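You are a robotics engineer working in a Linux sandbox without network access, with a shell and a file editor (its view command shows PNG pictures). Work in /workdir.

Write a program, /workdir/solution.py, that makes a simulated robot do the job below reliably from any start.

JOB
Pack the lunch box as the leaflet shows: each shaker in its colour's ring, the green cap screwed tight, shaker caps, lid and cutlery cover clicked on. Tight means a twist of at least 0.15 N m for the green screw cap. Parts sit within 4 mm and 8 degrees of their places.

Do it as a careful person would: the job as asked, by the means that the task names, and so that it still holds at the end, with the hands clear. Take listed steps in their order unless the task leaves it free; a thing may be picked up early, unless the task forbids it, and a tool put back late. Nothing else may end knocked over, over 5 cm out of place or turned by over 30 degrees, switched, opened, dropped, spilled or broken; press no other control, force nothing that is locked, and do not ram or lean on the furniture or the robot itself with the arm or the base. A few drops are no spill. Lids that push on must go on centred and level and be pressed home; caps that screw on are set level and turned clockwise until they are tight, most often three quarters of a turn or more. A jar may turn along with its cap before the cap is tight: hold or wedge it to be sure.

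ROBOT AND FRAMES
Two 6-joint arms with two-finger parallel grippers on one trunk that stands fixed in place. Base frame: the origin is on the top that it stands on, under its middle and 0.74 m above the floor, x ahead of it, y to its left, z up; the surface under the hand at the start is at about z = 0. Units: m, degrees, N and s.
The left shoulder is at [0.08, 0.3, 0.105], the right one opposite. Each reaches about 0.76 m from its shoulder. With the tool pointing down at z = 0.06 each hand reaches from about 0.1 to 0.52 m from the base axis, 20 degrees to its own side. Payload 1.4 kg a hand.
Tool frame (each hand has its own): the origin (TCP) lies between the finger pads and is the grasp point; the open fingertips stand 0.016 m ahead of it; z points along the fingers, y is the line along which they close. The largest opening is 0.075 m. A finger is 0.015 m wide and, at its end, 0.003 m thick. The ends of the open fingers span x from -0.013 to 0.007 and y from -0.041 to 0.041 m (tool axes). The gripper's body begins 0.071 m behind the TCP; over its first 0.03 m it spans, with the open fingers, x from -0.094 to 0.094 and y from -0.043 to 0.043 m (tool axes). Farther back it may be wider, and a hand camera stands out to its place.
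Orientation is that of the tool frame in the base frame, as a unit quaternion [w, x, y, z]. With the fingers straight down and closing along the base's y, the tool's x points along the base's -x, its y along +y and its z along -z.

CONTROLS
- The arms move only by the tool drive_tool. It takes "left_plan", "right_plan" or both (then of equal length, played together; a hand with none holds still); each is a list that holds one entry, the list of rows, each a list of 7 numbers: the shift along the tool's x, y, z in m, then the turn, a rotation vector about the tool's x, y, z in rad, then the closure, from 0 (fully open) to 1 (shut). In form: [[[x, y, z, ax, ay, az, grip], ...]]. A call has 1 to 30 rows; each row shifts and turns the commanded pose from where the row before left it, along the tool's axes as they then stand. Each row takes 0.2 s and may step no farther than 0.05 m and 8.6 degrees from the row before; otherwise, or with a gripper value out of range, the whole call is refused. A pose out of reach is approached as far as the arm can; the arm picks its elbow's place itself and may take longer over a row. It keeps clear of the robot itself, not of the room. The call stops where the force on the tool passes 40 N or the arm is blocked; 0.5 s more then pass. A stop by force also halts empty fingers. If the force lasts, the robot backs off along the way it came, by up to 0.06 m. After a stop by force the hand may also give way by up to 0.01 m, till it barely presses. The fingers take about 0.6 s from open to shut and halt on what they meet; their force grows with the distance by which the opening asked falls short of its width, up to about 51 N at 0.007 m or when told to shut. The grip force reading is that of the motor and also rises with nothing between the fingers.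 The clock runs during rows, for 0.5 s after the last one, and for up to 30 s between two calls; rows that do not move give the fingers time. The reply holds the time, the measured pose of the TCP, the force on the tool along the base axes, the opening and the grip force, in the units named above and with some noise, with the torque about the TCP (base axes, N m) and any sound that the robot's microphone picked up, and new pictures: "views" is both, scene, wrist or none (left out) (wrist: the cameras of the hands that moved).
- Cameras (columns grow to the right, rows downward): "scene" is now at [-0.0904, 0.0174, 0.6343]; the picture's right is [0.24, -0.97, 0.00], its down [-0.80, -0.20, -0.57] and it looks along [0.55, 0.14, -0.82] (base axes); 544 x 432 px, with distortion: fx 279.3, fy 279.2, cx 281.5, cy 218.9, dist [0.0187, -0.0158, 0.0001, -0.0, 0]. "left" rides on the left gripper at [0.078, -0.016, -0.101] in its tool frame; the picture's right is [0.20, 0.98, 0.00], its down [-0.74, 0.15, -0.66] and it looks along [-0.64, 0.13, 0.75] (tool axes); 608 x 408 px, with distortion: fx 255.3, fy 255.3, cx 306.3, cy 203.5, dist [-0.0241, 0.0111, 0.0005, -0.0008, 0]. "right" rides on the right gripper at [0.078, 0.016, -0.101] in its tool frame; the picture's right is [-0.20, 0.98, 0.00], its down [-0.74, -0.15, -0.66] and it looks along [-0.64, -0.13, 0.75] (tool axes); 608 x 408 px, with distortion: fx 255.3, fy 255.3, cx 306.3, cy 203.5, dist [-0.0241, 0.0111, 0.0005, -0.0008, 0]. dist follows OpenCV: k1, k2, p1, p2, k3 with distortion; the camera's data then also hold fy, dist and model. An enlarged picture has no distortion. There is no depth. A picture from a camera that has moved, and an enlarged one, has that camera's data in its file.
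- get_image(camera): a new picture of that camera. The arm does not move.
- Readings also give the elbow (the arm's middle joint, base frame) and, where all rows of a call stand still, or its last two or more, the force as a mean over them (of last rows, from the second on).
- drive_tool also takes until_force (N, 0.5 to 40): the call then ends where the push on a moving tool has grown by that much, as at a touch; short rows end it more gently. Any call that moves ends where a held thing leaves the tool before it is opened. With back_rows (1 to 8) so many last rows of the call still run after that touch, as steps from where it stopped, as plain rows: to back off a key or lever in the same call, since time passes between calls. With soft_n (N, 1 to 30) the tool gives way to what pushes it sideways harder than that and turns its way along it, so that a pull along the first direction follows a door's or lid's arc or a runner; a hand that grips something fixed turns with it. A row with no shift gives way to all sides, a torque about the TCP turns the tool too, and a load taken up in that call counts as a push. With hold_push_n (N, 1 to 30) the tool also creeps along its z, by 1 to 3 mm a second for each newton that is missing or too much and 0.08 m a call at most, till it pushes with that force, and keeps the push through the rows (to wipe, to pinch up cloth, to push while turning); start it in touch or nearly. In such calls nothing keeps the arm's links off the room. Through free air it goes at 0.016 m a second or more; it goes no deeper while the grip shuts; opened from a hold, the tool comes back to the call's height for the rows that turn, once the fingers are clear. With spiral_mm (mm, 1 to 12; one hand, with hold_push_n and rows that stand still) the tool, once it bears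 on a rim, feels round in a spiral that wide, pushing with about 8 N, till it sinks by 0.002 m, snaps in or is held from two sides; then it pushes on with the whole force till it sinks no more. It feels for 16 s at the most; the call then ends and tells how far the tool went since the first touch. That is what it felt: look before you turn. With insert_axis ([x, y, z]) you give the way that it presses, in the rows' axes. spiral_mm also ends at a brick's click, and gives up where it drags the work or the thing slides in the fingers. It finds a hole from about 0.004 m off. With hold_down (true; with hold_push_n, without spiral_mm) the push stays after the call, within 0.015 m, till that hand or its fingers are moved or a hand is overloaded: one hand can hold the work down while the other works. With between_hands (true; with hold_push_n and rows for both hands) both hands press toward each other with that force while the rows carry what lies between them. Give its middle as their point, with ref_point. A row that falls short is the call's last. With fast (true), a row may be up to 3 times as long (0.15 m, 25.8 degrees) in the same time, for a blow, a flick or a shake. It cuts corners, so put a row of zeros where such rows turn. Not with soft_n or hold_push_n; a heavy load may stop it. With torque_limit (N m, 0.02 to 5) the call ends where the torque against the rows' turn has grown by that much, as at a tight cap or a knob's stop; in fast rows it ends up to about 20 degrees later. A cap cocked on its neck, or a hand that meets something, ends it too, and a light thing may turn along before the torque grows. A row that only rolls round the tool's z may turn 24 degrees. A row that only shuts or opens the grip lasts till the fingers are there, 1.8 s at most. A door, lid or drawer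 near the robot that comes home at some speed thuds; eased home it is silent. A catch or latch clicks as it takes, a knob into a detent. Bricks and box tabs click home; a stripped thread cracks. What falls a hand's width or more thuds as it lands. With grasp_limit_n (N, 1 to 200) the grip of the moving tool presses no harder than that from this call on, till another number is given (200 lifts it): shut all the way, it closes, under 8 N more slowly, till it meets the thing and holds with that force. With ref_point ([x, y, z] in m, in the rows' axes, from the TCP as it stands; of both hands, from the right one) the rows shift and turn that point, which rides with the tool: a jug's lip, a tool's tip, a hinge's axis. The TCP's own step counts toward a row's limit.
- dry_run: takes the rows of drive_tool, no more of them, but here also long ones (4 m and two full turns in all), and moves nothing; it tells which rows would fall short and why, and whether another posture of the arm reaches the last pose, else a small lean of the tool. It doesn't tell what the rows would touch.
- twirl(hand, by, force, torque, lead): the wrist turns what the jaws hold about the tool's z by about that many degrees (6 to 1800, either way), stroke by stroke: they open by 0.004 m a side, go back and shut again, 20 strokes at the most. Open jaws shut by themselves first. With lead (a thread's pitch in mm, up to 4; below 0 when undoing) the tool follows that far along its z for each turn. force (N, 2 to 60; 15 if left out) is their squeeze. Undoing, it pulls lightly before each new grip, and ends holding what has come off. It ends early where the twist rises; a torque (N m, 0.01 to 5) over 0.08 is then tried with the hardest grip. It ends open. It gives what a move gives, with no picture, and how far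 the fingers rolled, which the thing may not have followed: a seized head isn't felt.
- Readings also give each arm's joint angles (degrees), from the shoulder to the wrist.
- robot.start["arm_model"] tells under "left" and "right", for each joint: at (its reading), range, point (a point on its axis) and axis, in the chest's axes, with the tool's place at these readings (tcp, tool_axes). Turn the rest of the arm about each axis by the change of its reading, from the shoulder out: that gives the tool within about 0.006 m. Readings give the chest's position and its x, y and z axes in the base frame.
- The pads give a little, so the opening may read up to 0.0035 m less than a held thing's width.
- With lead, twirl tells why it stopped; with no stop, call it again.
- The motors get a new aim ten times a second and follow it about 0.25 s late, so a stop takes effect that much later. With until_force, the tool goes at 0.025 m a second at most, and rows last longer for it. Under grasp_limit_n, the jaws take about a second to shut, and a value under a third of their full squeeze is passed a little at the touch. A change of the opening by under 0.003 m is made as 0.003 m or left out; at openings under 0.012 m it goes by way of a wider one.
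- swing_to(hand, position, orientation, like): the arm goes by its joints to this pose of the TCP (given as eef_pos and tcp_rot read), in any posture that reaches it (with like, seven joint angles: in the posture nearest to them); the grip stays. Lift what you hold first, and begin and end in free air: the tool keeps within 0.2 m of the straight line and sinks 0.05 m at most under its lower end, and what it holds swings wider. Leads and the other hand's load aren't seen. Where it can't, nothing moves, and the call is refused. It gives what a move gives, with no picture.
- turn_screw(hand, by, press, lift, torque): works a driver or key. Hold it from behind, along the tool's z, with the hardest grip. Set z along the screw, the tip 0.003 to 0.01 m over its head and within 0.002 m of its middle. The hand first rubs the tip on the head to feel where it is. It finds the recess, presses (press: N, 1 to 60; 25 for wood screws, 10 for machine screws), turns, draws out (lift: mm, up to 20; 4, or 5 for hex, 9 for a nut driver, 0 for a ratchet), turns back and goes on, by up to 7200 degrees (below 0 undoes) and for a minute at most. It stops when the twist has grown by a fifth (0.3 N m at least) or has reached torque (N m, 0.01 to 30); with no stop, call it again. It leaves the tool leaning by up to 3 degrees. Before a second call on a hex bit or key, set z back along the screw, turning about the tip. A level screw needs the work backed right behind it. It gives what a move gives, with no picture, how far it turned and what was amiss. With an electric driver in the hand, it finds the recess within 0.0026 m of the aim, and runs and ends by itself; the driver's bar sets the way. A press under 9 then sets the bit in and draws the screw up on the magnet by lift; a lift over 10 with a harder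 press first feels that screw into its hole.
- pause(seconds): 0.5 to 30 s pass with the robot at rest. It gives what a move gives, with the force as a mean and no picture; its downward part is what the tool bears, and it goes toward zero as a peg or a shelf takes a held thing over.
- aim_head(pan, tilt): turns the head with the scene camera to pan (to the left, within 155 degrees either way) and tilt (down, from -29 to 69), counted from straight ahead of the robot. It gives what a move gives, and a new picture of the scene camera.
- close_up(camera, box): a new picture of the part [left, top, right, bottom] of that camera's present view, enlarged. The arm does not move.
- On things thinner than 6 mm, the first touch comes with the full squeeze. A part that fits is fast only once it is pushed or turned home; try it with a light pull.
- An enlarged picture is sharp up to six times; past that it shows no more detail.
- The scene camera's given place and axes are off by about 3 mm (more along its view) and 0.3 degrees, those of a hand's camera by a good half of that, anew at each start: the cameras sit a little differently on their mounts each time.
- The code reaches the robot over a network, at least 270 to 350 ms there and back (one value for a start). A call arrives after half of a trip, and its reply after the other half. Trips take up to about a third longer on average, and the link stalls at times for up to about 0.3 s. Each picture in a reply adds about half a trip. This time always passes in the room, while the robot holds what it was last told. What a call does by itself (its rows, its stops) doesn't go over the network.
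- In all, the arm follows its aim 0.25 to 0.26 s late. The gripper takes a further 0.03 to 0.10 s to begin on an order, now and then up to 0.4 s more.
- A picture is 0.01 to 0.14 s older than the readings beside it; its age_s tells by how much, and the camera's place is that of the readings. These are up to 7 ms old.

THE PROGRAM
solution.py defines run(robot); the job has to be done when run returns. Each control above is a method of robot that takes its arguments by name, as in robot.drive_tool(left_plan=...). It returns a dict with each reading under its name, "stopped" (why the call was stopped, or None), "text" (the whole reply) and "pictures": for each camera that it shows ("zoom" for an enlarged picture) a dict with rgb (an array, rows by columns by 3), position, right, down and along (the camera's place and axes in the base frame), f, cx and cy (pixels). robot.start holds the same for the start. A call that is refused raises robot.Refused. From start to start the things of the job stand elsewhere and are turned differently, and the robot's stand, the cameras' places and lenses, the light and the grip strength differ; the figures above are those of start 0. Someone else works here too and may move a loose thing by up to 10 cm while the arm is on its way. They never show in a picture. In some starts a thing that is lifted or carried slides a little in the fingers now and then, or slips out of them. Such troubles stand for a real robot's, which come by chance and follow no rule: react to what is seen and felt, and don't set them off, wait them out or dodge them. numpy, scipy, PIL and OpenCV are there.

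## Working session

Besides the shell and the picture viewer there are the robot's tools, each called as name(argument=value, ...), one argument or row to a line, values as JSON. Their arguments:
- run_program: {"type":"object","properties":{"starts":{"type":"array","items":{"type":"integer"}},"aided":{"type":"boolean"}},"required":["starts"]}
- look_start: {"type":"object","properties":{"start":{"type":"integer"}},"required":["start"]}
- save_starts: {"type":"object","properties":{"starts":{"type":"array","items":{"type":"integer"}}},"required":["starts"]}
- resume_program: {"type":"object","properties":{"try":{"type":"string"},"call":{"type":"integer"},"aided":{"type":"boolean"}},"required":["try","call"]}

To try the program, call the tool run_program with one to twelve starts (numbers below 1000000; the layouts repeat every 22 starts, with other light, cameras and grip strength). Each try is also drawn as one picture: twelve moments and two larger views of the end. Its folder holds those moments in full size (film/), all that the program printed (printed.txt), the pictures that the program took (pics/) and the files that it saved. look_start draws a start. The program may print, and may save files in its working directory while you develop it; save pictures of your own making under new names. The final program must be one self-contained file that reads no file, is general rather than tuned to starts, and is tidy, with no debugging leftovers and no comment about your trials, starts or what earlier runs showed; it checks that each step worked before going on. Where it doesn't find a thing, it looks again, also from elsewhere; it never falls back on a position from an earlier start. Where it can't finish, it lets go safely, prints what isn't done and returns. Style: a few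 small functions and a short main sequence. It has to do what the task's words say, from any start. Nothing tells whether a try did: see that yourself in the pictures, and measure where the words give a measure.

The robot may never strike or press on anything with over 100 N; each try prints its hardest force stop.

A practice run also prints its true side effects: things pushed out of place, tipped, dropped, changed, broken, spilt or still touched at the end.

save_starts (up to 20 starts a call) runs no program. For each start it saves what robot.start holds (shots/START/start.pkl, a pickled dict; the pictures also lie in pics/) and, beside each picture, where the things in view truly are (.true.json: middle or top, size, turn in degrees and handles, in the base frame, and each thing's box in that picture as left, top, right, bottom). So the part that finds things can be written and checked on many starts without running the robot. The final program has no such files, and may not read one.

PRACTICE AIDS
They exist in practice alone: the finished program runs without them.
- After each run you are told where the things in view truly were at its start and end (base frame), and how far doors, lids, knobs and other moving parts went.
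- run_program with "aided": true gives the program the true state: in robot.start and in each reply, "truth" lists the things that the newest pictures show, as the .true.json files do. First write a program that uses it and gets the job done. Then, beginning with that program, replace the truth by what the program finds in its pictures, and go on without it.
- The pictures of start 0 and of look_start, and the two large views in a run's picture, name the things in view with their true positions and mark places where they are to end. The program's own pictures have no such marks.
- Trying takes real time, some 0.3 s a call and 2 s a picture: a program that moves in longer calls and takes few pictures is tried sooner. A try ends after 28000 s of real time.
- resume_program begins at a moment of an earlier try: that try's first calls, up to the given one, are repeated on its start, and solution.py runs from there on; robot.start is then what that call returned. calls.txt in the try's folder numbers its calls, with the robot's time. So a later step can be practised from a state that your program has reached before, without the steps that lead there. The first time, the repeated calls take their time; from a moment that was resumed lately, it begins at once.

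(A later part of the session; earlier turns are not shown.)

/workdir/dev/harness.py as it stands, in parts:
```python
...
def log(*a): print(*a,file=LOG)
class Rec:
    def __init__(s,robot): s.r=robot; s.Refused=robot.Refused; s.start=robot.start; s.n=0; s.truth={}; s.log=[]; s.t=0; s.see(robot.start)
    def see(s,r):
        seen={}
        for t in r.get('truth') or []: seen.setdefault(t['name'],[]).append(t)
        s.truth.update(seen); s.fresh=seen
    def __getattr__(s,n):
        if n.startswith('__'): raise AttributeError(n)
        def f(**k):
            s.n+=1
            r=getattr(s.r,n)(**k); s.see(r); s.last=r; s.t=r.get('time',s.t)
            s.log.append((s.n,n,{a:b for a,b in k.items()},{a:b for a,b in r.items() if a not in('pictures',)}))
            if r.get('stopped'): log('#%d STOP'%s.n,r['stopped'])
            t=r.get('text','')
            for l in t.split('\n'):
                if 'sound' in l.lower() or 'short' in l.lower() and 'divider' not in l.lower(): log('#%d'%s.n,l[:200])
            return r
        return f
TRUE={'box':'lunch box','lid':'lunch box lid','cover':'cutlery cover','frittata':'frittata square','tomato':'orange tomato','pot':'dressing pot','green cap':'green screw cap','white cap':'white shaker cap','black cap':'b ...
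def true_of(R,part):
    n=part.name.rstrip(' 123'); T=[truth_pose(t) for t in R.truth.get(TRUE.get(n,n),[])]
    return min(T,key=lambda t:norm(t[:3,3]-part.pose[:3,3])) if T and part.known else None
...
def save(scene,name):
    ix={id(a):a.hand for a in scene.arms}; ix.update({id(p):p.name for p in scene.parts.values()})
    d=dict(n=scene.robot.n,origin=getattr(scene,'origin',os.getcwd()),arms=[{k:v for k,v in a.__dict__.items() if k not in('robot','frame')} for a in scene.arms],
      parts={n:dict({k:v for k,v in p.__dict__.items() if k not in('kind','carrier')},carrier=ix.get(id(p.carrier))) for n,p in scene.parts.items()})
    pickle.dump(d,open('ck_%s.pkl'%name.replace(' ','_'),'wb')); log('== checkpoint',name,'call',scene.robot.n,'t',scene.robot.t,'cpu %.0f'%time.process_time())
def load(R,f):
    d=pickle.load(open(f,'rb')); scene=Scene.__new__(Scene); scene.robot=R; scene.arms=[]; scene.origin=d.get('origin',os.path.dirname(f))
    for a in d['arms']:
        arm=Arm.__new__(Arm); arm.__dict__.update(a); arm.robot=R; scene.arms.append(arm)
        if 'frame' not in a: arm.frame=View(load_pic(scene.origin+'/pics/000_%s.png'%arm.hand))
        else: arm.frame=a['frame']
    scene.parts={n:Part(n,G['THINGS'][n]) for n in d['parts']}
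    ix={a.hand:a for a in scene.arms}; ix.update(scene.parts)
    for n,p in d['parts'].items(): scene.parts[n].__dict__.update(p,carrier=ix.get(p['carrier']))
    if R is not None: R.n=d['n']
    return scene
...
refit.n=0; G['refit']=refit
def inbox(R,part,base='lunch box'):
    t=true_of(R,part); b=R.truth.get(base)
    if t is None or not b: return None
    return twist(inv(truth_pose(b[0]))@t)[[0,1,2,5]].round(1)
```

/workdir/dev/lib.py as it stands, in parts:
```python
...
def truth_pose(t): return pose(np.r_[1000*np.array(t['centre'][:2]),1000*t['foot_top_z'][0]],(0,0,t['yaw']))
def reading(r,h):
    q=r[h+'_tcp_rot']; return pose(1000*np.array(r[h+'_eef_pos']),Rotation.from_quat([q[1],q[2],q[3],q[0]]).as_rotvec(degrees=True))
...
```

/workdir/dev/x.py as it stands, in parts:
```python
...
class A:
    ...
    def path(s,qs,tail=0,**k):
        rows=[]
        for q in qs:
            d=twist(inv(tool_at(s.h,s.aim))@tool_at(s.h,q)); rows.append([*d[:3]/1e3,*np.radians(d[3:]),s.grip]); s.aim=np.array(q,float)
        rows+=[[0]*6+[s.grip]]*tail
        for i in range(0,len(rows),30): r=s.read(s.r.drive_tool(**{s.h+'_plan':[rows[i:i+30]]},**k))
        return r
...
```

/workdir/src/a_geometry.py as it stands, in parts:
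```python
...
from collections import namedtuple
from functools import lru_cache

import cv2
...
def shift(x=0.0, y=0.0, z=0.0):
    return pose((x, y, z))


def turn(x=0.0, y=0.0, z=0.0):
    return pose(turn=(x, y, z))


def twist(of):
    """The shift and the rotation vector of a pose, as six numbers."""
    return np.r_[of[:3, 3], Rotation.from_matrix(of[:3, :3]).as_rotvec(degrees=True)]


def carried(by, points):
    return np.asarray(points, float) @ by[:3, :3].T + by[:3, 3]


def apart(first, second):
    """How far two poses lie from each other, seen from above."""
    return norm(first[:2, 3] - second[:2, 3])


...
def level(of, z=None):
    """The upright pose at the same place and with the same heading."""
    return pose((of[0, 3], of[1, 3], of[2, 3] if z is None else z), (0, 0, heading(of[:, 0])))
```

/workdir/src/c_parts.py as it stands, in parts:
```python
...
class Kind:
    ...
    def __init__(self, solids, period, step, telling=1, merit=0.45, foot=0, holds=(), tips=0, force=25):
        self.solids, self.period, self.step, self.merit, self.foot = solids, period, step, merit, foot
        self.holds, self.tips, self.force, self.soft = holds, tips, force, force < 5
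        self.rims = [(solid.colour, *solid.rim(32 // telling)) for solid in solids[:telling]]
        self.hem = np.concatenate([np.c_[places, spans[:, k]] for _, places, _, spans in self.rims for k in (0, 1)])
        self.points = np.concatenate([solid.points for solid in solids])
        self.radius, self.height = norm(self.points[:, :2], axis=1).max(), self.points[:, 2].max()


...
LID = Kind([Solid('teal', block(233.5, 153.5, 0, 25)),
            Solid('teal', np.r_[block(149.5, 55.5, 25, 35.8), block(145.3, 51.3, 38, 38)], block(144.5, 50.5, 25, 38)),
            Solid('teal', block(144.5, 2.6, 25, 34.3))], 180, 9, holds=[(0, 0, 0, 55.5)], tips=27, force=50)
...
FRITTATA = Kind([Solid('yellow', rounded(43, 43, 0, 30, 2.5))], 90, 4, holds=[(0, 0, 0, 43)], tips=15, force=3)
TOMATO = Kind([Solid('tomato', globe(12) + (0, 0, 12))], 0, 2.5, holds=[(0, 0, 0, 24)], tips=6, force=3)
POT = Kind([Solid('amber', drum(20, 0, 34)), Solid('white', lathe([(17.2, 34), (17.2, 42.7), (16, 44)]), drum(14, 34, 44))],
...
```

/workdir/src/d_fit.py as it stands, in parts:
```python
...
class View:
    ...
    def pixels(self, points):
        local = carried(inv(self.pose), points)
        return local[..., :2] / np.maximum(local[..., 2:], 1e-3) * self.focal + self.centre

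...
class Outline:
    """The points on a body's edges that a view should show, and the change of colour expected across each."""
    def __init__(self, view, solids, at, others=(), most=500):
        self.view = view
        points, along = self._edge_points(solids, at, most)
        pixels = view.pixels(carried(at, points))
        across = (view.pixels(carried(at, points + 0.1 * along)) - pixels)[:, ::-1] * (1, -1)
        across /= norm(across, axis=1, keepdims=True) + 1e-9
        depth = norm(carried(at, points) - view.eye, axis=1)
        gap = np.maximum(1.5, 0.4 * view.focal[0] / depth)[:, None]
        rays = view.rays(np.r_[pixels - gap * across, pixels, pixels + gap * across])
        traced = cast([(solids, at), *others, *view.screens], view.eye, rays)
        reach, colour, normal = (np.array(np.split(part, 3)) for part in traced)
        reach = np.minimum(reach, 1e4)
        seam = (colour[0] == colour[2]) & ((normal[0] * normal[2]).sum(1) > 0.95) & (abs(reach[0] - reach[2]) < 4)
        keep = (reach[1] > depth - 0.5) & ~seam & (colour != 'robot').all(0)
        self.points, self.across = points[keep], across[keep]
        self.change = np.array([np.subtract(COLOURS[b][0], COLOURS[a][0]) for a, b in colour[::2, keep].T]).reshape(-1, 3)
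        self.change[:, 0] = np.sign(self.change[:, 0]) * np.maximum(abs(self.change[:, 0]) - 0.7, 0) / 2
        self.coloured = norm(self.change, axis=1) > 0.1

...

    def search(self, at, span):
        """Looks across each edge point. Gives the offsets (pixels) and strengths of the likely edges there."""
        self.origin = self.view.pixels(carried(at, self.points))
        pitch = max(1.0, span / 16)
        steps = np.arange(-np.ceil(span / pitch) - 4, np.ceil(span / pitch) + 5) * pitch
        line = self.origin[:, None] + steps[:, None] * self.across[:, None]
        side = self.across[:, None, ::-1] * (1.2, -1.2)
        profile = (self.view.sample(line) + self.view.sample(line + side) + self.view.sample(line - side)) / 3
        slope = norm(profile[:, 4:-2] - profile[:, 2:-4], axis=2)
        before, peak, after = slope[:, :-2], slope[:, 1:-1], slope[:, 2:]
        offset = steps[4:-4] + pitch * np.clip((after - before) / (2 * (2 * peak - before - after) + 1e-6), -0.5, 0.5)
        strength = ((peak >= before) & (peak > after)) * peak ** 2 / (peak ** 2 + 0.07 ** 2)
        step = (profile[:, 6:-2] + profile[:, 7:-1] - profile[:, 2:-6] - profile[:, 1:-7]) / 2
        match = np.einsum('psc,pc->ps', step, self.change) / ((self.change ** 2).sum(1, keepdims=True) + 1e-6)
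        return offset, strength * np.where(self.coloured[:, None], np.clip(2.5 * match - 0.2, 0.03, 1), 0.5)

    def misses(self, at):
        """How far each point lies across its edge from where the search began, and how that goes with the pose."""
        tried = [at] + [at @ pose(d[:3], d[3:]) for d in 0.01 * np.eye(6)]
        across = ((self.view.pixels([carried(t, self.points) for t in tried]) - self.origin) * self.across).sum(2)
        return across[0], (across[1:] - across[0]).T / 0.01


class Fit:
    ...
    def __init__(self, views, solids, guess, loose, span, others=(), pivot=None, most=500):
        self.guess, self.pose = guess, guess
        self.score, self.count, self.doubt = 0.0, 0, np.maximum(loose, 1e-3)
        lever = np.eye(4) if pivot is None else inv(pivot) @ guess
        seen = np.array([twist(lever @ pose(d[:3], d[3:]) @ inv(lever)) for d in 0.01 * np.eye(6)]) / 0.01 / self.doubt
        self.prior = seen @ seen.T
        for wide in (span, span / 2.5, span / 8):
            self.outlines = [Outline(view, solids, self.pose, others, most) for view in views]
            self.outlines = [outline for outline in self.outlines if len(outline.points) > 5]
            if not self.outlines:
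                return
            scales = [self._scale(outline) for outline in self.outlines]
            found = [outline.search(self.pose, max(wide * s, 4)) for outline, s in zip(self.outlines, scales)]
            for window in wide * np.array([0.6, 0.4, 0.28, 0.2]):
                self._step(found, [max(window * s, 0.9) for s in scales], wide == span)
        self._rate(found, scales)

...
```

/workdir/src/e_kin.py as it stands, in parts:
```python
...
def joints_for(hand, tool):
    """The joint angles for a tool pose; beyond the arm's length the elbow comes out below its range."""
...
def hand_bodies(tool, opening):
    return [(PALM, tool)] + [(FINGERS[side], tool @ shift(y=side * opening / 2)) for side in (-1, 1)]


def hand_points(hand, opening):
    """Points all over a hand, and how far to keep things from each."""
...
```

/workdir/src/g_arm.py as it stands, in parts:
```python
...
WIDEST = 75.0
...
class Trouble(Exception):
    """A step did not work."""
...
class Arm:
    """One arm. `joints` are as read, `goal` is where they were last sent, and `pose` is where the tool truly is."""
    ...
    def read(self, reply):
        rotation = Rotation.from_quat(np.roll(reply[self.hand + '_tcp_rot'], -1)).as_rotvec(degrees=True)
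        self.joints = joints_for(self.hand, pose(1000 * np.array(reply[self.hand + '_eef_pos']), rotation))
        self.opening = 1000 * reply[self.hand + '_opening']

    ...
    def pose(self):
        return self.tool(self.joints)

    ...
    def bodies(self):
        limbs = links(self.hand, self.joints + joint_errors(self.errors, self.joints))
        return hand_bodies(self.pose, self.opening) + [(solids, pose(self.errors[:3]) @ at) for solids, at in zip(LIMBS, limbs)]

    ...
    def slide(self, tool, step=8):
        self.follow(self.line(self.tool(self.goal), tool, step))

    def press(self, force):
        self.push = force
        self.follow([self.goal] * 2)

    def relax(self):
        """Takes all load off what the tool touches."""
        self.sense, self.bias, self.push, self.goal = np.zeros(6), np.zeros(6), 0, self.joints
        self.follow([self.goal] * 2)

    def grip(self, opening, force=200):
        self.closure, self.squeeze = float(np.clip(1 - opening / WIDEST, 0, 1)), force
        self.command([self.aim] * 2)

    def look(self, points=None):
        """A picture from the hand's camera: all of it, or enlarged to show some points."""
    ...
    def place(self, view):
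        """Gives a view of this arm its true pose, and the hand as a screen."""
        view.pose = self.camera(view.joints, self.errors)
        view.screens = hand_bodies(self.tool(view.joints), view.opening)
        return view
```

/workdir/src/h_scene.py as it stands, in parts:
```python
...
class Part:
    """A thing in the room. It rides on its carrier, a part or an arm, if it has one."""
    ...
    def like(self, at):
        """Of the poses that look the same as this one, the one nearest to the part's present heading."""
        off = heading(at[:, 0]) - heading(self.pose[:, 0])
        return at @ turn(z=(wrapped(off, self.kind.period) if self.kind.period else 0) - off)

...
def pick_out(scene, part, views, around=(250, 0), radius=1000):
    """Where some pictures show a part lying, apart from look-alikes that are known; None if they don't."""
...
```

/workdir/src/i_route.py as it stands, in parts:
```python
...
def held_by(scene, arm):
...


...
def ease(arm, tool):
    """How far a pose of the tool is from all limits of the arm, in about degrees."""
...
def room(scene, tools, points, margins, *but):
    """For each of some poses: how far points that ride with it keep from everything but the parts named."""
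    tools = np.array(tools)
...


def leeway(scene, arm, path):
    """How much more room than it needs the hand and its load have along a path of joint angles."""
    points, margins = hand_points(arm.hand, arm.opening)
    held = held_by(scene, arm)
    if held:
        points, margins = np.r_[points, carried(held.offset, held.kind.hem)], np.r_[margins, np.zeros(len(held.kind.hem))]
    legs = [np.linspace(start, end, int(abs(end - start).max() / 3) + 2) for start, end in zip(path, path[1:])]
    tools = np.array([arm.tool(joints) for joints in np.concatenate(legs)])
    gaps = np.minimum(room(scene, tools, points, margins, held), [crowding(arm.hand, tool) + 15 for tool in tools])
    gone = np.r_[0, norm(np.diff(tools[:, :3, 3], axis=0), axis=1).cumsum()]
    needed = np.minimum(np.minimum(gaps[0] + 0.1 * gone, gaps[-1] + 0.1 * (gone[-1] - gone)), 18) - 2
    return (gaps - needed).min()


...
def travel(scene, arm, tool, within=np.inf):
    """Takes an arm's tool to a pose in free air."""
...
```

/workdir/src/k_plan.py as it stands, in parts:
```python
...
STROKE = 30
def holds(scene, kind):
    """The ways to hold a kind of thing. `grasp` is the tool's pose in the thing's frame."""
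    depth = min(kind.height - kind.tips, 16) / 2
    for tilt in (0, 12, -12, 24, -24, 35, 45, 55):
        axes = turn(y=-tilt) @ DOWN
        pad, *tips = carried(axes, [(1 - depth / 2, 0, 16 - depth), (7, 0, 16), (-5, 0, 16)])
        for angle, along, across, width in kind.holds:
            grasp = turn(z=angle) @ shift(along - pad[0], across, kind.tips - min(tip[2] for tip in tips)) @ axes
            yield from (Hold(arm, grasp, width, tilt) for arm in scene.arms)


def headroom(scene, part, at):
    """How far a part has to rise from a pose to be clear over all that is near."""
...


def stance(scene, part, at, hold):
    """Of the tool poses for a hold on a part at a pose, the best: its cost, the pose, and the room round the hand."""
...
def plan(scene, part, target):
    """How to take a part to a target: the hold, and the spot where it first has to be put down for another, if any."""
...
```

View /workdir/tmp/a.png

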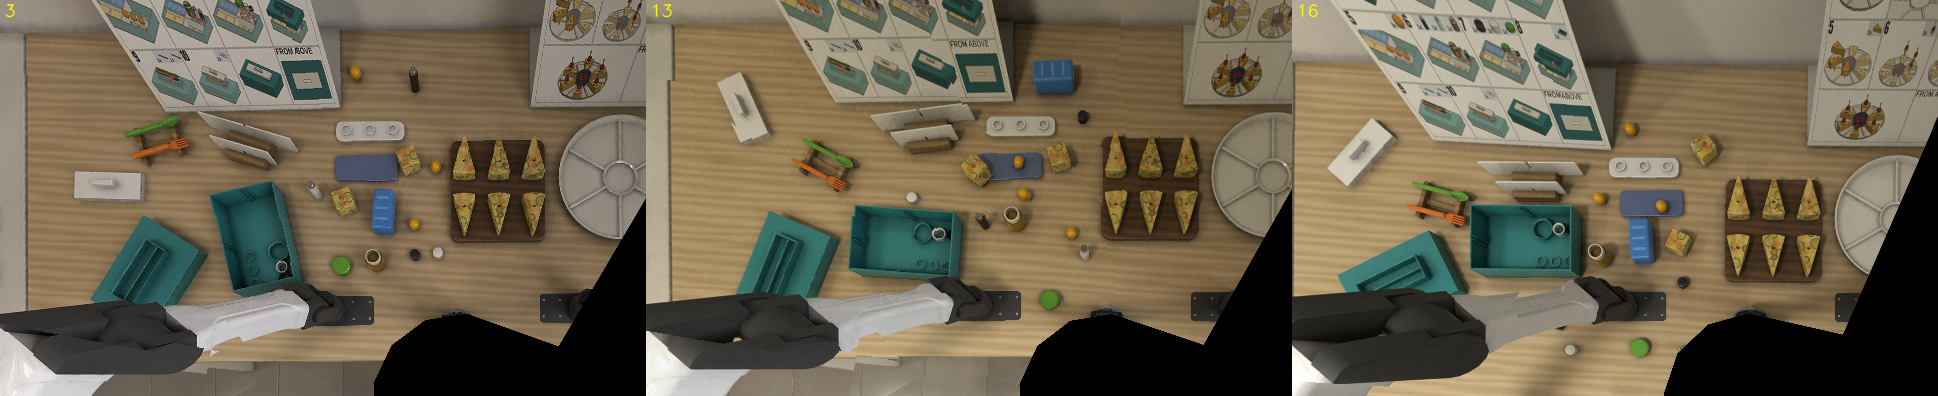

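```bash
cd /workdir; python3 - <<'E'
def sub(f,a,b,n=1):
    s=open(f).read(); assert a in s,(f,a); open(f,'w').write(s.replace(a,b,n))
f='src/k_plan.py'
sub(f,"(0, 12, -12, 24, -24, 35, 45, 55)","(0, 12, -12, 24, -24, 35, -35, 45, -45, -55)")
f='src/c_parts.py'
sub(f,"holds=[(0, 0, 0, 24)], tips=6","holds=[(0, -3, 0, 24)], tips=7.5")
E
cat > src/l_moves.py <<'E'
# ---------------------------------------------------------------- keeping track of things

def refit(scene, part, view, loose, span, pivot=None, most=500):
    return Fit([view], part.kind.solids, part.pose, loose, span, scene.bodies(part), pivot, most)


def locate(scene, part, view):
    """Finds a part that stands by itself in a hand's picture: where it was, or else round about."""
    big, soft = part.kind.radius > 70, part.kind.soft
    height, tilt = 3 if soft else 1.5 if big else 0.3, 4 if part.kind is FRITTATA else 0.3 if big else 0
    expected, spread, most = part.pose, 2 * part.doubt, 1500 if big else 500
    rest = (height, tilt, tilt, 3 if part.kind.period else 0)
    fit = refit(scene, part, view, (spread, spread, *rest), 2 + spread, most=most)
    if fit.score < 0.65:
        at = pick_out(scene, part, [view], expected[:2, 3], 140)
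        print('  search', part.name, round(fit.score, 2), fit.count, None if at is None else twist(inv(expected) @ part.like(at)).round(1))
        if at is None:
            part.offset = None
            raise Trouble(f'the {part.name} is not where it was')
        part.put(part.like(at))
        fit = refit(scene, part, view, (3, 3, *rest), 4, most=most)
    print('  locate', part.name, round(fit.score, 2), fit.count, twist(inv(expected) @ fit.pose).round(1))
    part.put(fit.pose)
    part.doubt = 1.5
    return apart(part.pose, expected) < 15


def locate_base(scene, base, view):
    """Finds the thing that a part is to go on, and the box under it. Tells whether it was where it was expected."""
    if base.carrier is None:
        return locate(scene, base, view)
    if base.kind is LID:
        box, lid = base.carrier, Part(base.name, LID, None, base.pose)
        scene.parts['lid'] = lid
        try:
            stayed = locate(scene, lid, view)
        finally:
            scene.parts['lid'] = base
        box.put(lid.pose @ inv(base.offset))
        return stayed
    stayed = locate(scene, base.carrier, view)
    fit = refit(scene, base, view, (0.5, 0.5, 0.3, 0, 0, 0), 2)
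    print('  base', base.name, round(fit.score, 2), fit.count, twist(inv(base.pose) @ fit.pose).round(1))
    base.put(fit.pose, base.carrier)
    return stayed


def check_hold(scene, part, view):
    """Finds how a part lies in the fingers."""
    arm = part.carrier
    fit = refit(scene, part, view, (1.5, 0.8, 0.7, 0.5, 1.5, 0.5), 4, arm.pose)
    print('  in hand', part.name, round(fit.score, 2), fit.count, twist(inv(arm.pose) @ fit.pose @ inv(part.offset)).round(1))
    part.put(fit.pose, arm)


def side_view(scene, arm, part, tool):
    """A picture from above a divider: from the side, since the hand's camera sees it edge on when it is about to grip."""
    tools = [shift(z=20) @ part.pose @ turn(z=angle) @ inv(part.pose) @ tool for angle in (-60, 60, -35, 35, 0)]
    travel(scene, arm, max(tools, key=lambda each: min(ease(arm, each), 5)))
    return arm.look()


# ---------------------------------------------------------------- picking up and putting down

def approach(scene, part, hold):
    """Brings the open hand over a part, following it if it has been moved. Gives the tool's pose for the grip."""
    arm = hold.arm
    arm.closure = 1 - min(hold.width + 30, WIDEST) / WIDEST
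    seen = False
    for _ in range(4):
        cost, tool, gap = stance(scene, part, level(part.pose), hold)
        if cost > 100:
            break
        above = shift(z=headroom(scene, part, part.pose)) @ tool
        if seen:
            arm.grip(hold.width + 5 + np.clip(gap - 1, 1, 10))
            travel(scene, arm, above, 1.5)
            return tool
        if part.kind.thin:
            view = side_view(scene, arm, part, above)
        else:
            travel(scene, arm, above)
            view = arm.look()
        seen = locate(scene, part, view) if part.carrier is None else locate_base(scene, part, view)
    raise Trouble(f'the {part.name} has moved out of reach')


def fetch(scene, part, hold):
    """Picks a part up and lifts it clear."""
    arm, tool = hold.arm, approach(scene, part, hold)
    above = shift(z=headroom(scene, part, part.pose)) @ tool
    arm.slide(shift(z=4) @ tool)
    arm.settle(tool)
    arm.grip(0, part.kind.force)
    print('  grasp', part.name, twist(inv(tool) @ arm.pose).round(1), 'opening', arm.opening, hold.width)
    if not -4.5 < arm.opening - hold.width < 2.5 or arm.opening < 1.2:
        arm.grip(hold.width + 15)
        arm.slide(above)
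        raise Trouble(f'the fingers missed the {part.name}')
    miss = inv(arm.pose) @ tool
    part.carrier, part.offset = arm, shift(miss[0, 3], 0, miss[2, 3]) @ inv(hold.grasp)
    arm.slide(above)


def aim_at(scene, part, hold, step):
    """Carries a part over its place and measures both. Gives the part's target, turned as suits the hand."""
    arm, base = hold.arm, scene[step.base]
    for _ in range(3):
        cost, tool, _ = stance(scene, part, base.pose @ step.offset, hold)
        if cost > 100:
            break
        offset = inv(base.pose) @ tool @ inv(hold.grasp)
        above = shift(z=headroom(scene, part, base.pose @ offset)) @ tool
        aside = [above @ shift(*way) for way in ((0, 150), (0, -150), (-130, 0))] if part.kind is LID else [above]
        travel(scene, arm, max((shift(z=above[2, 3] - each[2, 3]) @ each for each in aside), key=lambda each: ease(arm, each)))
        view = arm.look()
        check_hold(scene, part, view)
        if locate_base(scene, base, view):
            return base.pose @ offset
    raise Trouble(f'the place of the {part.name} has moved out of reach')


def way_in(kind):
    """The poses, from its target, that a part goes through. A divider dips one end in and draws the box home by it."""
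    if not kind.thin:
        return [shift(z=6)]
    dip = np.degrees(5 / kind.radius)
    return [pose((x, 0, z), (0, share * dip, 0)) for x, z, share in ((-3, 48, 1), (-3, 38.5, 1), (2.5, 38.5, 1), (2, 30, 1), (1, 20, 0.3), (0, 6, 0))]


def insert(scene, part, hold, step):
    """Lowers a held part into its place, and tries a little beside it where it catches on a rim."""
    arm = hold.arm
    for nudge in ((0, 0), (0, 0), (2, 0), (-2, 0), (0, 2), (0, -2)):
        target = aim_at(scene, part, hold, step) @ shift(*nudge)
        tools = [target @ offset @ inv(part.offset) for offset in (*way_in(part.kind), shift())]
        above = shift(z=max(target[2, 3] + headroom(scene, part, target) - (tools[0] @ part.offset)[2, 3], 0)) @ tools[0]
        travel(scene, arm, above, 0.8)
        for tool in tools[:-1]:
            arm.slide(tool, 3)
            print('    at', twist(inv(target) @ part.pose).round(1))
        arm.settle(tools[-1])
        if step.finish != 'rest':
            arm.press(5)
        print('  down', twist(inv(target) @ part.pose).round(1))
        if part.pose[2, 3] - target[2, 3] < (4 if step.finish in ('rest', 'seat') else 7):
            return target
        arm.relax()
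        arm.slide(above)
    raise Trouble(f'the {part.name} does not go into its place')


def click(arm, part, target):
    """Presses a part home, harder and harder, till it clicks."""
    for force in (10, 16, 22, 28, 33):
        arm.heard = ''
        arm.press(force)
        print('  press', force, twist(inv(target) @ part.pose).round(1))
        if 'click' in arm.heard:
            return


def screw(arm, part, hold, target):
    """Screws a cap on in short strokes, pressing so that its pot stays put, till the wrist lags by the twist of a tight cap."""
    grasp = inv(level(part.pose)) @ arm.pose
    for stroke in range(10):
        arm.press(20)
        for angle in np.arange(STROKE if stroke else 0, -STROKE - 1, -6)[1:]:
            arm.slide(target @ turn(z=angle) @ grasp, 3)
            lag = twist(arm.pose @ inv(arm.tool(arm.goal)))[5]
            print('   turn', stroke, angle, round(lag, 2), twist(inv(target) @ part.pose).round(1), arm.robot.last[arm.hand + '_moment'], arm.robot.last[arm.hand + '_contact_force'])
            if lag > 2.2:
                return
        arm.relax()
        arm.grip(hold.width + 7, part.kind.force)
        arm.slide(target @ turn(z=STROKE) @ grasp, 6)
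        arm.grip(0, part.kind.force)


def let_go(scene, part, hold, carrier=None):
    """Opens the fingers a little and draws them up."""
    arm = hold.arm
    arm.relax()
    part.put(part.pose, carrier)
    arm.grip(hold.width + 5, part.kind.force)
    arm.slide(shift(z=headroom(scene, part, part.pose)) @ arm.tool(arm.goal))


def set_down(scene, part, hold, spot):
    """Puts a held part on the table."""
    arm = hold.arm
    spot = stance(scene, part, spot, hold)[1] @ inv(hold.grasp)
    travel(scene, arm, shift(z=headroom(scene, part, spot)) @ spot @ inv(part.offset))
    check_hold(scene, part, arm.look())
    arm.slide(shift(z=5) @ spot @ inv(part.offset))
    arm.settle(spot @ inv(part.offset))
    let_go(scene, part, hold)
    part.put(level(part.pose, 0))
    part.doubt = 3


def verify(scene, part, hold, step):
    """Looks whether a part that has been let go sits in its place."""
    arm, base = hold.arm, scene[step.base]
    view = side_view(scene, arm, part, arm.tool(arm.goal)) if part.kind.thin else arm.look()
    part.put(part.like(base.pose @ step.offset), base)
    locate_base(scene, base if part.kind is not LID else part, view)
    fit = refit(scene, part, view, (2, 2, 1.5, 1, 1, 3 if part.kind.period else 0), 5)
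    off = twist(inv(part.pose) @ fit.pose)
    print('  verify', part.name, round(fit.score, 2), fit.count, off.round(1))
    part.put(fit.pose if step.finish == 'rest' else part.pose @ shift(*np.clip(off[:2], -0.7, 0.7)) if part.kind.period == 0 else part.pose, base)


def pack(scene, step):
    part, base = scene[step.part], scene[step.base]
    for _ in range(3):
        hold, spot = plan(scene, part, base.pose @ step.offset)
        fetch(scene, part, hold)
        if spot is None:
            break
        set_down(scene, part, hold, spot)
    target = insert(scene, part, hold, step)
    if step.finish == 'click':
        click(hold.arm, part, target)
    elif step.finish == 'screw':
        screw(hold.arm, part, hold, target)
    let_go(scene, part, hold, base)
    verify(scene, part, hold, step)
E
python3 - <<'E'
def sub(f,a,b,n=1):
    s=open(f).read(); assert a in s,(f,a); open(f,'w').write(s.replace(a,b,n))
sub('/workdir/src/c_parts.py',"self.radius, self.height = norm(self.points[:, :2], axis=1).max(), self.points[:, 2].max()",
"self.radius, self.height = norm(self.points[:, :2], axis=1).max(), self.points[:, 2].max()\n        self.thin = np.ptp(self.points[:, 1]) < 5")
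sub('/workdir/src/g_arm.py','''    def press(self''','''    def settle(self, tool):
        """Lowers the tool the last bit of the way, and makes up for the height that it stays short by."""
        self.slide(tool, 1.5)
        short = np.clip(self.pose[2, 3] - tool[2, 3], 0, 3)
        if short > 0.7:
            self.slide(shift(z=-short) @ tool, 1)

    def press(self''')
sub('/workdir/dev/harness.py',"""if 'sound' in l.lower() or 'short' in l.lower() and 'divider' not in l.lower(): log('#%d'%s.n,l[:200])""",
"""if l.split(':')[0] not in KNOWN and not l.startswith(('left_','right_','left joints','right joints')) and n in('drive_tool','swing_to'): log('#%d'%s.n,l[:200])""")
sub('/workdir/dev/harness.py',"class Rec:","KNOWN={'time','chest position','chest axes','head pan, tilt',''}\nclass Rec:")
sub('/workdir/dev/harness.py',"""        arm=Arm.__new__(Arm); arm.__dict__.update(a)""","""        arm=Arm.__new__(Arm); arm.__dict__.update(push=0,refused=[],heard=''); arm.__dict__.update(a)""")
sub('/workdir/dev/harness.py',"""def inbox(R,part,base='lunch box'):
    t=true_of(R,part); b=R.truth.get(base)
    if t is None or not b: return None
    return twist(inv(truth_pose(b[0]))@t)[[0,1,2,5]].round(1)""","""def inbox(R,part,base='lunch box'):
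    n=part.name.rstrip(' 123'); T=R.truth.get(TRUE.get(n,n),[]); b=R.truth.get(base)
    if not T or not b or not part.known: return None
    t=min(T,key=lambda t:norm(truth_pose(t)[:3,3]-part.pose[:3,3]))
    return '%s tilt %s top %.0f%s'%(twist(inv(truth_pose(b[0]))@truth_pose(t))[[0,1,2,5]].round(1),t['tilt'],1000*t['foot_top_z'][1],'' if t['name'] in R.fresh and base in R.fresh else ' stale')""")
E
cat > solution.py <<'E'
import sys; sys.path.insert(0,'/workdir/dev')
from harness import *
@main
def run(R):
    st=int(R.start['left_eef_pos'][0]*1e4)
    f=[f for f in glob.glob('/workdir/runs/014_start*/ck_calibrated.pkl') if norm(np.array(pickle.load(open(f,'rb'))['arms'][1]['joints'])-joints_for('right',reading(R.start,'right')))<0.5][0]
    scene=load(R,f)
    for step in STEPS:
        log('---',step.part,'#',R.n)
        try: pack(scene,step)
        except Trouble as e:
            log('TROUBLE',e)
            if any(held_by(scene,a) for a in scene.arms): break
        log('  TRUE',inbox(R,scene[step.part])); save(scene,step.part)
E
```

```text
(no output)
```

resume_program(
  try="014_start9",
  call=81,
  aided=true,
)

```text
start 9: the program ran to its end; ended at 474 s after 133 calls; force stops 0; side effects: lb short is still touched; picture: runs/016_start9/film.png
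truly, at the start (base frame, m): lunch box middle [0.302, 0.268, 0.021], turned -90.0 degrees; long divider middle [0.459, 0.253, 0.024], turned -94.0 degrees; short divider middle [0.415, 0.256, 0.024], turned -94.0 degrees; ice pack middle [0.126, -0.133, 0.018], turned 95.0 degrees; frittata square middle [0.306, -0.04, 0.015], turned 69.0 degrees; frittata square middle [0.389, -0.046, 0.021], turned -124.0 degrees; orange tomato middle [0.475, 0.117, 0.012], turned 4.0 degrees; orange tomato middle [0.244, 0.095, 0.012], turned 142.0 degrees; orange tomato middle [0.278, -0.147, 0.012], turned -122.0 degrees; dressing pot middle [0.149, 0.156, 0.022], turned -137.0 degrees; salt shaker middle [0.092, 0.092, 0.022], turned -87.0 degrees; pepper shaker middle [0.619, 0.02, 0.022], turned -162.0 degrees; travel fork middle [0.401, 0.498, 0.016], turned -68.0 degrees; travel spoon middle [0.45, 0.517, 0.016], turned -68.0 degrees; green screw cap middle [0.326, 0.059, 0.008], turned 21.0 degrees; white shaker cap middle [0.1, -0.023, 0.006], turned -53.0 degrees
truly, at the end (base frame, m): lunch box middle [0.301, 0.267, 0.021], turned -90.0 degrees; long divider middle [0.302, 0.267, 0.022], turned -90.0 degrees; short divider middle [0.303, 0.266, 0.065], turned -1.0 degrees; ice pack middle [0.126, -0.133, 0.018], turned 95.0 degrees; frittata square middle [0.306, -0.04, 0.015], turned 69.0 degrees; frittata square middle [0.389, -0.046, 0.021], turned -124.0 degrees; orange tomato middle [0.475, 0.117, 0.012], turned 4.0 degrees; orange tomato middle [0.244, 0.095, 0.012], turned 142.0 degrees; orange tomato middle [0.278, -0.147, 0.012], turned -122.0 degrees; dressing pot middle [0.149, 0.156, 0.022], turned -137.0 degrees; salt shaker middle [0.092, 0.092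, 0.022], turned -87.0 degrees; pepper shaker middle [0.619, 0.02, 0.022], turned -162.0 degrees; travel fork middle [0.401, 0.498, 0.016], turned -68.0 degrees; travel spoon middle [0.45, 0.517, 0.016], turned -68.0 degrees; green screw cap middle [0.326, 0.059, 0.008], turned 21.0 degrees; white shaker cap middle [0.1, -0.023, 0.006], turned -53.0 degrees
calls 214 t 473.4 cpu 5
```

```bash
cd /workdir; cut -c1-170 runs/016_start9/log.txt | head -120
```

```text
--- long divider # 81
plan long divider 0.7 ('left', 0) None 0.5 0.2
  locate long divider 0.97 286 [-2.3  1.   0.2 -0.1  0.  -0.2]
  grasp long divider [-0.2 -0.5  0.7 -0.   0.  -0. ] opening 2.4 3
  in hand long divider 0.97 115 [ 0.   0.8 -0.2  0.2  0.1 -0.1]
  locate box 0.91 592 [ 2.3  0.1  0.1 -0.2 -0.2  0.1]
    at [-3.3  0.2 47.3 -0.   2.6  0. ]
    at [-2.8 -0.2 38.2 -0.2  2.6 -0.1]
    at [-1.7  0.3 37.5 -0.1  3.7 -0.1]
    at [-3.6  0.5 31.5  0.   3.8  0. ]
    at [-2.7 -0.2 21.3 -0.   2.1  0.3]
    at [-2.5 -0.1  7.3  0.   1.1  0.1]
  down [-1.8  0.3  1.7  0.1  0.7  0.1]
  locate box 0.8 791 [ 0.5 -0.2  0.2  0.   0.2  0.2]
  verify long divider 0.95 228 [ 0.1  0.8 -0.8  0.  -0.1 -0.2]
  TRUE [0. 0. 4. 0.] tilt 0 top 40
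== checkpoint long divider call 112 t 293.2 cpu 2
--- short divider # 112
plan short divider 0.4 ('left', 0) None 0.4 0.0
  locate short divider 0.87 128 [-9.4  0.7 -0.  -0.   0.  -0.3]
  grasp short divider [-0.4 -0.4  0.6 -0.1  0.3 -0.2] opening 2.2 3
  in hand short divider 0.97 168 [-3.1  0.  -0.2  0.7 -1.2 -0.1]
  locate box 0.86 878 [ 0.  -0.1 -0.  -0.2 -0.   0. ]
    at [-2.1  0.8 47.6  0.1  4.1 -0.1]
    at [-1.4  0.6 45.   0.1  3.9 -0.1]
    at [-1.3  1.9 45.8  0.4  4.6  0.1]
    at [-2.8  2.  42.5  0.4  4.9  0.1]
    at [-6.6  0.8 33.9  0.3  2.3 -0.1]
    at [-8.9  0.8 25.9  0.2  0.8 -0. ]
  down [-10.3   1.   24.1   0.2   1.   -0.1]
  in hand short divider 0.89 167 [-2.4 -0.8  0.1 -0.3 -2.5 -1.2]
  locate box 0.85 875 [ 0.  -0.1 -0.1 -0.1  0.  -0. ]
    at [-1.9  0.4 48.3  0.1  4.1  0. ]
    at [-4.   0.3 40.   0.2  4.4  0.1]
    at [ 2.   1.8 39.3  0.2  4.3  0.3]
    at [ 1.4  1.8 34.5  0.1  4.3  0.3]
    at [ 1.8  0.3 30.2  0.   0.7  0. ]
    at [ 1.3  0.3 26.6 -0.2 -1.5  0. ]
  down [-1.2  0.2 24.6  0.1 -1.1  0. ]
  in hand short divider 0.88 170 [-2.1  0.5 -0.1 -0.2 -1.5 -0.3]
  locate box 0.89 881 [ 0.   0.3 -0.1 -0.1  0.   0.1]
    at [-2.3  0.4 49.7  0.4  4.   0.1]
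    at [-2.5  0.3 39.8  0.4  4.1  0.1]
    at [ 3.5  0.9 39.9  0.4  4.1  0.4]
    at [ 3.6  1.1 35.5  0.3  4.1  0.1]
    at [ 3.8 -0.2 31.2 -0.1  0.3  0.1]
    at [ 2.1 -0.3 27.8 -0.1 -1.2  0.1]
  down [-0.6 -0.1 25.7  0.1 -1.   0.1]
  in hand short divider 0.89 147 [-1.4 -0.1 -0.1 -0.  -1.1 -0.2]
  locate box 0.88 883 [-0.1 -0.2  0.4  0.  -0.  -0. ]
    at [-2.4  0.  49.3  0.1  4.2  0.1]
    at [-0.9 -0.3 38.7  0.2  3.8  0.3]
    at [ 3.2  1.1 38.3  0.2  4.2  0.4]
    at [ 1.5  1.7 33.9  0.2  4.3  0.3]
    at [ 2.3 -0.4 29.4 -0.   0.7  0.4]
    at [ 0.4 -0.4 26.1 -0.2 -0.9  0.5]
  down [-1.3 -0.2 23.6 -0.1 -0.6  0.4]
  in hand short divider 0.9 146 [-1.2 -0.  -0.  -0.1 -1.  -0.1]
  locate box 0.86 870 [ 0.2 -0.3 -0.3  0.   0.  -0. ]
    at [-1.9  0.3 48.9  0.1  3.9  0.2]
    at [-1.7  0.2 42.   0.2  3.8  0.3]
    at [-0.9  1.3 41.7  0.2  4.8  0.5]
    at [ 0.6  1.  34.1 -0.   4.5  0.4]
    at [ 1.9 -1.3 29.5 -0.3  0.7  0.7]
    at [ 0.1 -1.4 26.4 -0.4 -0.7  0.9]
  down [-0.9 -1.4 24.6 -0.5 -0.8  0.9]
  in hand short divider 0.87 148 [-0.7  0.5 -0.1 -0.2 -0.4  0.1]
  locate box 0.87 887 [-0.3 -0.2  0.1 -0.  -0.   0. ]
    at [-3.1  1.  49.4  0.4  4.2  0. ]
    at [-3.1  1.5 41.4  0.5  4.3  0. ]
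    at [ 1.6  2.5 39.7  0.6  4.2  0.4]
    at [ 1.2  2.7 33.1  0.6  4.3  0.1]
    at [ 2.2  1.3 28.9  0.3  0.9  0. ]
    at [-0.3  1.3 25.4  0.1 -0.6  0.1]
  down [-2.   1.5 23.5  0.3 -0.4  0.2]
TROUBLE the short divider does not go into its place
```

```bash
cd /workdir; ls runs/016_start9/fits | head -12 | tr '\n' ' '; python3 dev/mont.py 3 1 $(ls runs/016_start9/fits/*divider* | head -5)
```

```text
086_1_long_divider.jpg 095_2_long_divider.jpg 095_3_box.jpg 112_4_box.jpg 112_5_long_divider.jpg 114_6_short_divider.jpg 124_7_short_divider.jpg 124_8_box.jpg 140_0_box.jpg 140_9_short_divider.jpg 156_1_short_divider.jpg 156_2_box.jpg 
```

View /workdir/tmp/a.png

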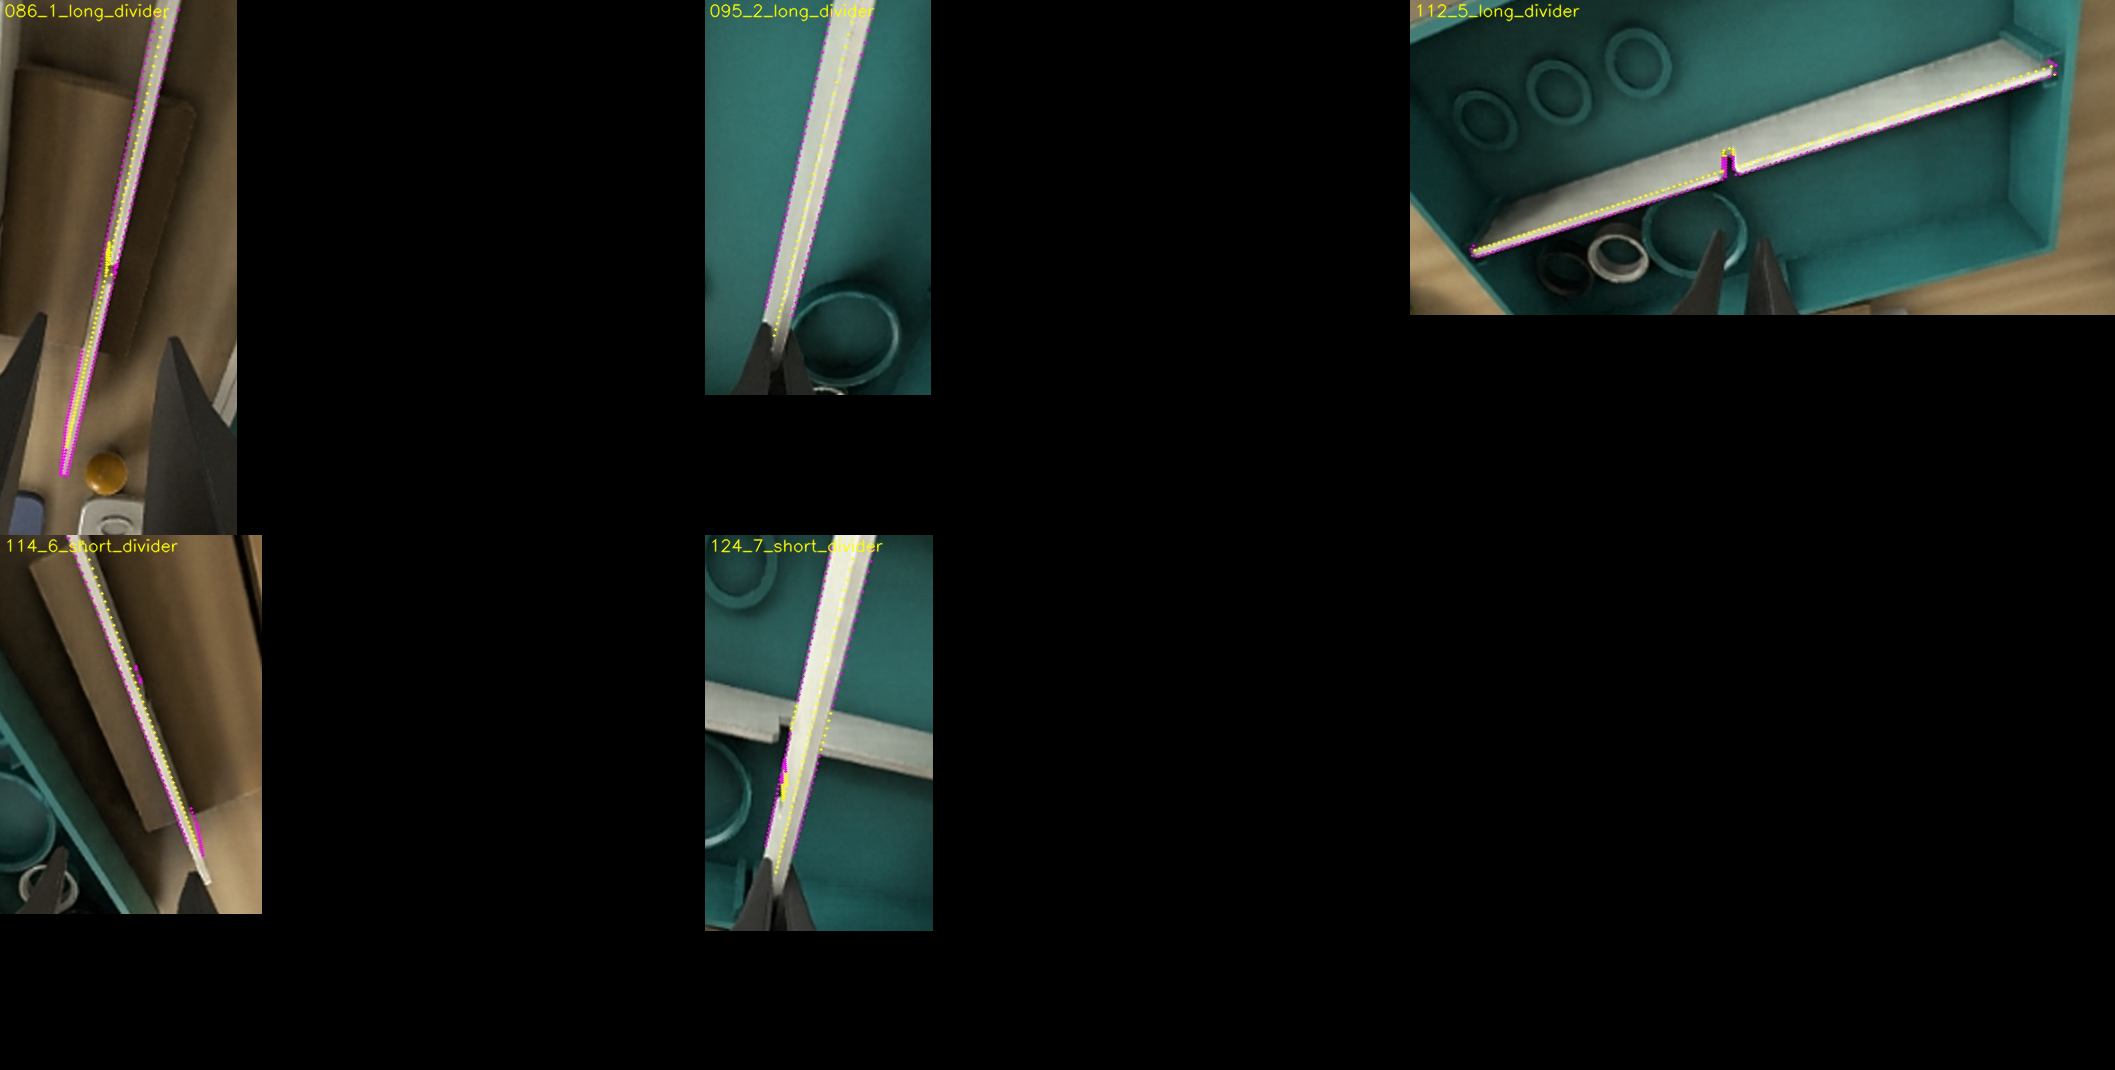

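```bash
cd /workdir; python3 - <<'E'
import re
def sub(f,a,b,n=1):
    s=open(f).read(); assert a in s,(f,a); open(f,'w').write(s.replace(a,b,n))
f='src/l_moves.py'
s=open(f).read(); i=s.index('def side_view'); j=s.index('# ------',i)
s=s[:i]+'''def blur(scene, arm, part, tool):
    """How loosely a picture taken with the tool at this pose would pin a part down."""
    view, held = copy(arm.frame), held_by(scene, arm)
    view.pose = tool @ arm.mount
    view.screens = hand_bodies(tool, arm.opening) + ([(held.kind.solids, tool @ held.offset)] if held else [])
    outline = Outline(view, part.kind.solids[:1], part.pose, most=150)
    if outline.coloured.sum() < 10:
        return np.inf
    slope = outline.misses(part.pose)[1][outline.coloured]
    doubt = np.diag(inv(slope.T @ slope + np.diag([0.1, 0.1, 1, 5, 5, 1])))
    return np.sqrt(doubt[0] + doubt[1] + doubt[5] * np.radians(part.kind.radius) ** 2)


def side_view(scene, arm, part, above):
    """A picture from the best pose round about, for a part that the hand hides or sees edge on from right above it."""
    middle, options = level(above), []
    for spin, x, y in product((0, 40, -40, 80, -80), (0, -50), (0, 70, -70, 150, -150)):
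        tool = middle @ pose((0, 0, 15), (0, 0, spin)) @ shift(x, y) @ inv(middle) @ above
        if ease(arm, tool) > 3 and room(scene, [tool], *outfit(scene, arm), held_by(scene, arm))[0] > 10:
            options.append((blur(scene, arm, part, tool) + abs(spin) / 1000 + np.hypot(x, y) / 1500, tool, (spin, x, y)))
    print('  side view', min(options, key=lambda option: option[0])[::2], options[0][::2])
    travel(scene, arm, min(options, key=lambda option: option[0])[1] if options else above)
    return arm.look()


'''+s[j:]
open(f,'w').write(s)
sub(f,'''        aside = [above @ shift(*way) for way in ((0, 150), (0, -150), (-130, 0))] if part.kind is LID else [above]
        travel(scene, arm, max((shift(z=above[2, 3] - each[2, 3]) @ each for each in aside), key=lambda each: ease(arm, each)))
        view = arm.look()
''','''        view = look_at(scene, arm, base, above, part.kind is LID)
''')
sub(f,'''        if part.kind.thin:
            view = side_view(scene, arm, part, above)
        else:
            travel(scene, arm, above)
            view = arm.look()
''','''        view = look_at(scene, arm, part, above, part.kind.thin)
''')
sub(f,"view = side_view(scene, arm, part, arm.tool(arm.goal)) if part.kind.thin else arm.look()","view = look_at(scene, arm, part, arm.tool(arm.goal), part.kind.thin)")
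sub(f,'''def side_view(scene, arm, part, above):
    """A picture from the best pose round about, for a part that the hand hides or sees edge on from right above it."""
    middle, options = level(above), []
    for spin, x, y in product((0, 40, -40, 80, -80), (0, -50), (0, 70, -70, 150, -150)):''','''def look_at(scene, arm, part, above, aside=False):
    """A picture of a part from above it, or from the best pose aside where it would be hidden or seen edge on."""
    middle, options = level(above), []
    for spin, x, y in product((0, 40, -40, 80, -80), (0, -50), (0, 70, -70, 150, -150)) if aside else ():''')
sub(f,"    print('  side view', min","    if options: print('  side view', min")
sub(f,"fit = refit(scene, part, view, (1.5, 0.8, 0.7, 0.5, 1.5, 0.5), 4, arm.pose)","fit = refit(scene, part, view, (0, 0.8, 0, 0.5, 0, 0.5) if part.kind.thin else (1.5, 0.8, 0.7, 0.5, 1.5, 0.5), 4, arm.pose)")
sub('src/a_geometry.py',"from functools import lru_cache\n","from copy import copy\nfrom functools import lru_cache\nfrom itertools import product\n")
f='src/i_route.py'
sub(f,'''def leeway(scene, arm, path):
    """How much more room than it needs the hand and its load have along a path of joint angles."""
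    points, margins = hand_points(arm.hand, arm.opening)
    held = held_by(scene, arm)
    if held:
        points, margins = np.r_[points, carried(held.offset, held.kind.hem)], np.r_[margins, np.zeros(len(held.kind.hem))]
''','''def outfit(scene, arm):
    """Points all over a hand and its load, and how far to keep things from each."""
    points, margins = hand_points(arm.hand, arm.opening)
    held = held_by(scene, arm)
    load = carried(held.offset, held.kind.hem) if held else np.zeros((0, 3))
    return np.r_[points, load], np.r_[margins, np.zeros(len(load))]


def leeway(scene, arm, path):
    """How much more room than it needs the hand and its load have along a path of joint angles."""
''')
sub(f,"room(scene, tools, points, margins, held), [","room(scene, tools, *outfit(scene, arm), held_by(scene, arm)), [")
f='src/d_fit.py'
sub(f,"        self.points, self.across = points[keep], across[keep]\n","        self.points, self.across, self.origin = points[keep], across[keep], pixels[keep]\n")
sub(f,'''    def search(self, at, span):
        """Looks across each edge point. Gives the offsets (pixels) and strengths of the likely edges there."""
        self.origin = self.view.pixels(carried(at, self.points))
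''','''    def search(self, span):
        """Looks across each edge point. Gives the offsets (pixels) and strengths of the likely edges there."""
''')
sub(f,"outline.search(self.pose, max(","outline.search(max(")
sub(f,"keep = (reach[1] > depth - 0.5)","keep = (reach[1] > depth - 1.5)")
E
python3 -c "
import sys; sys.path.insert(0,'dev')
from lib import *"
```

```text
(no output)
```

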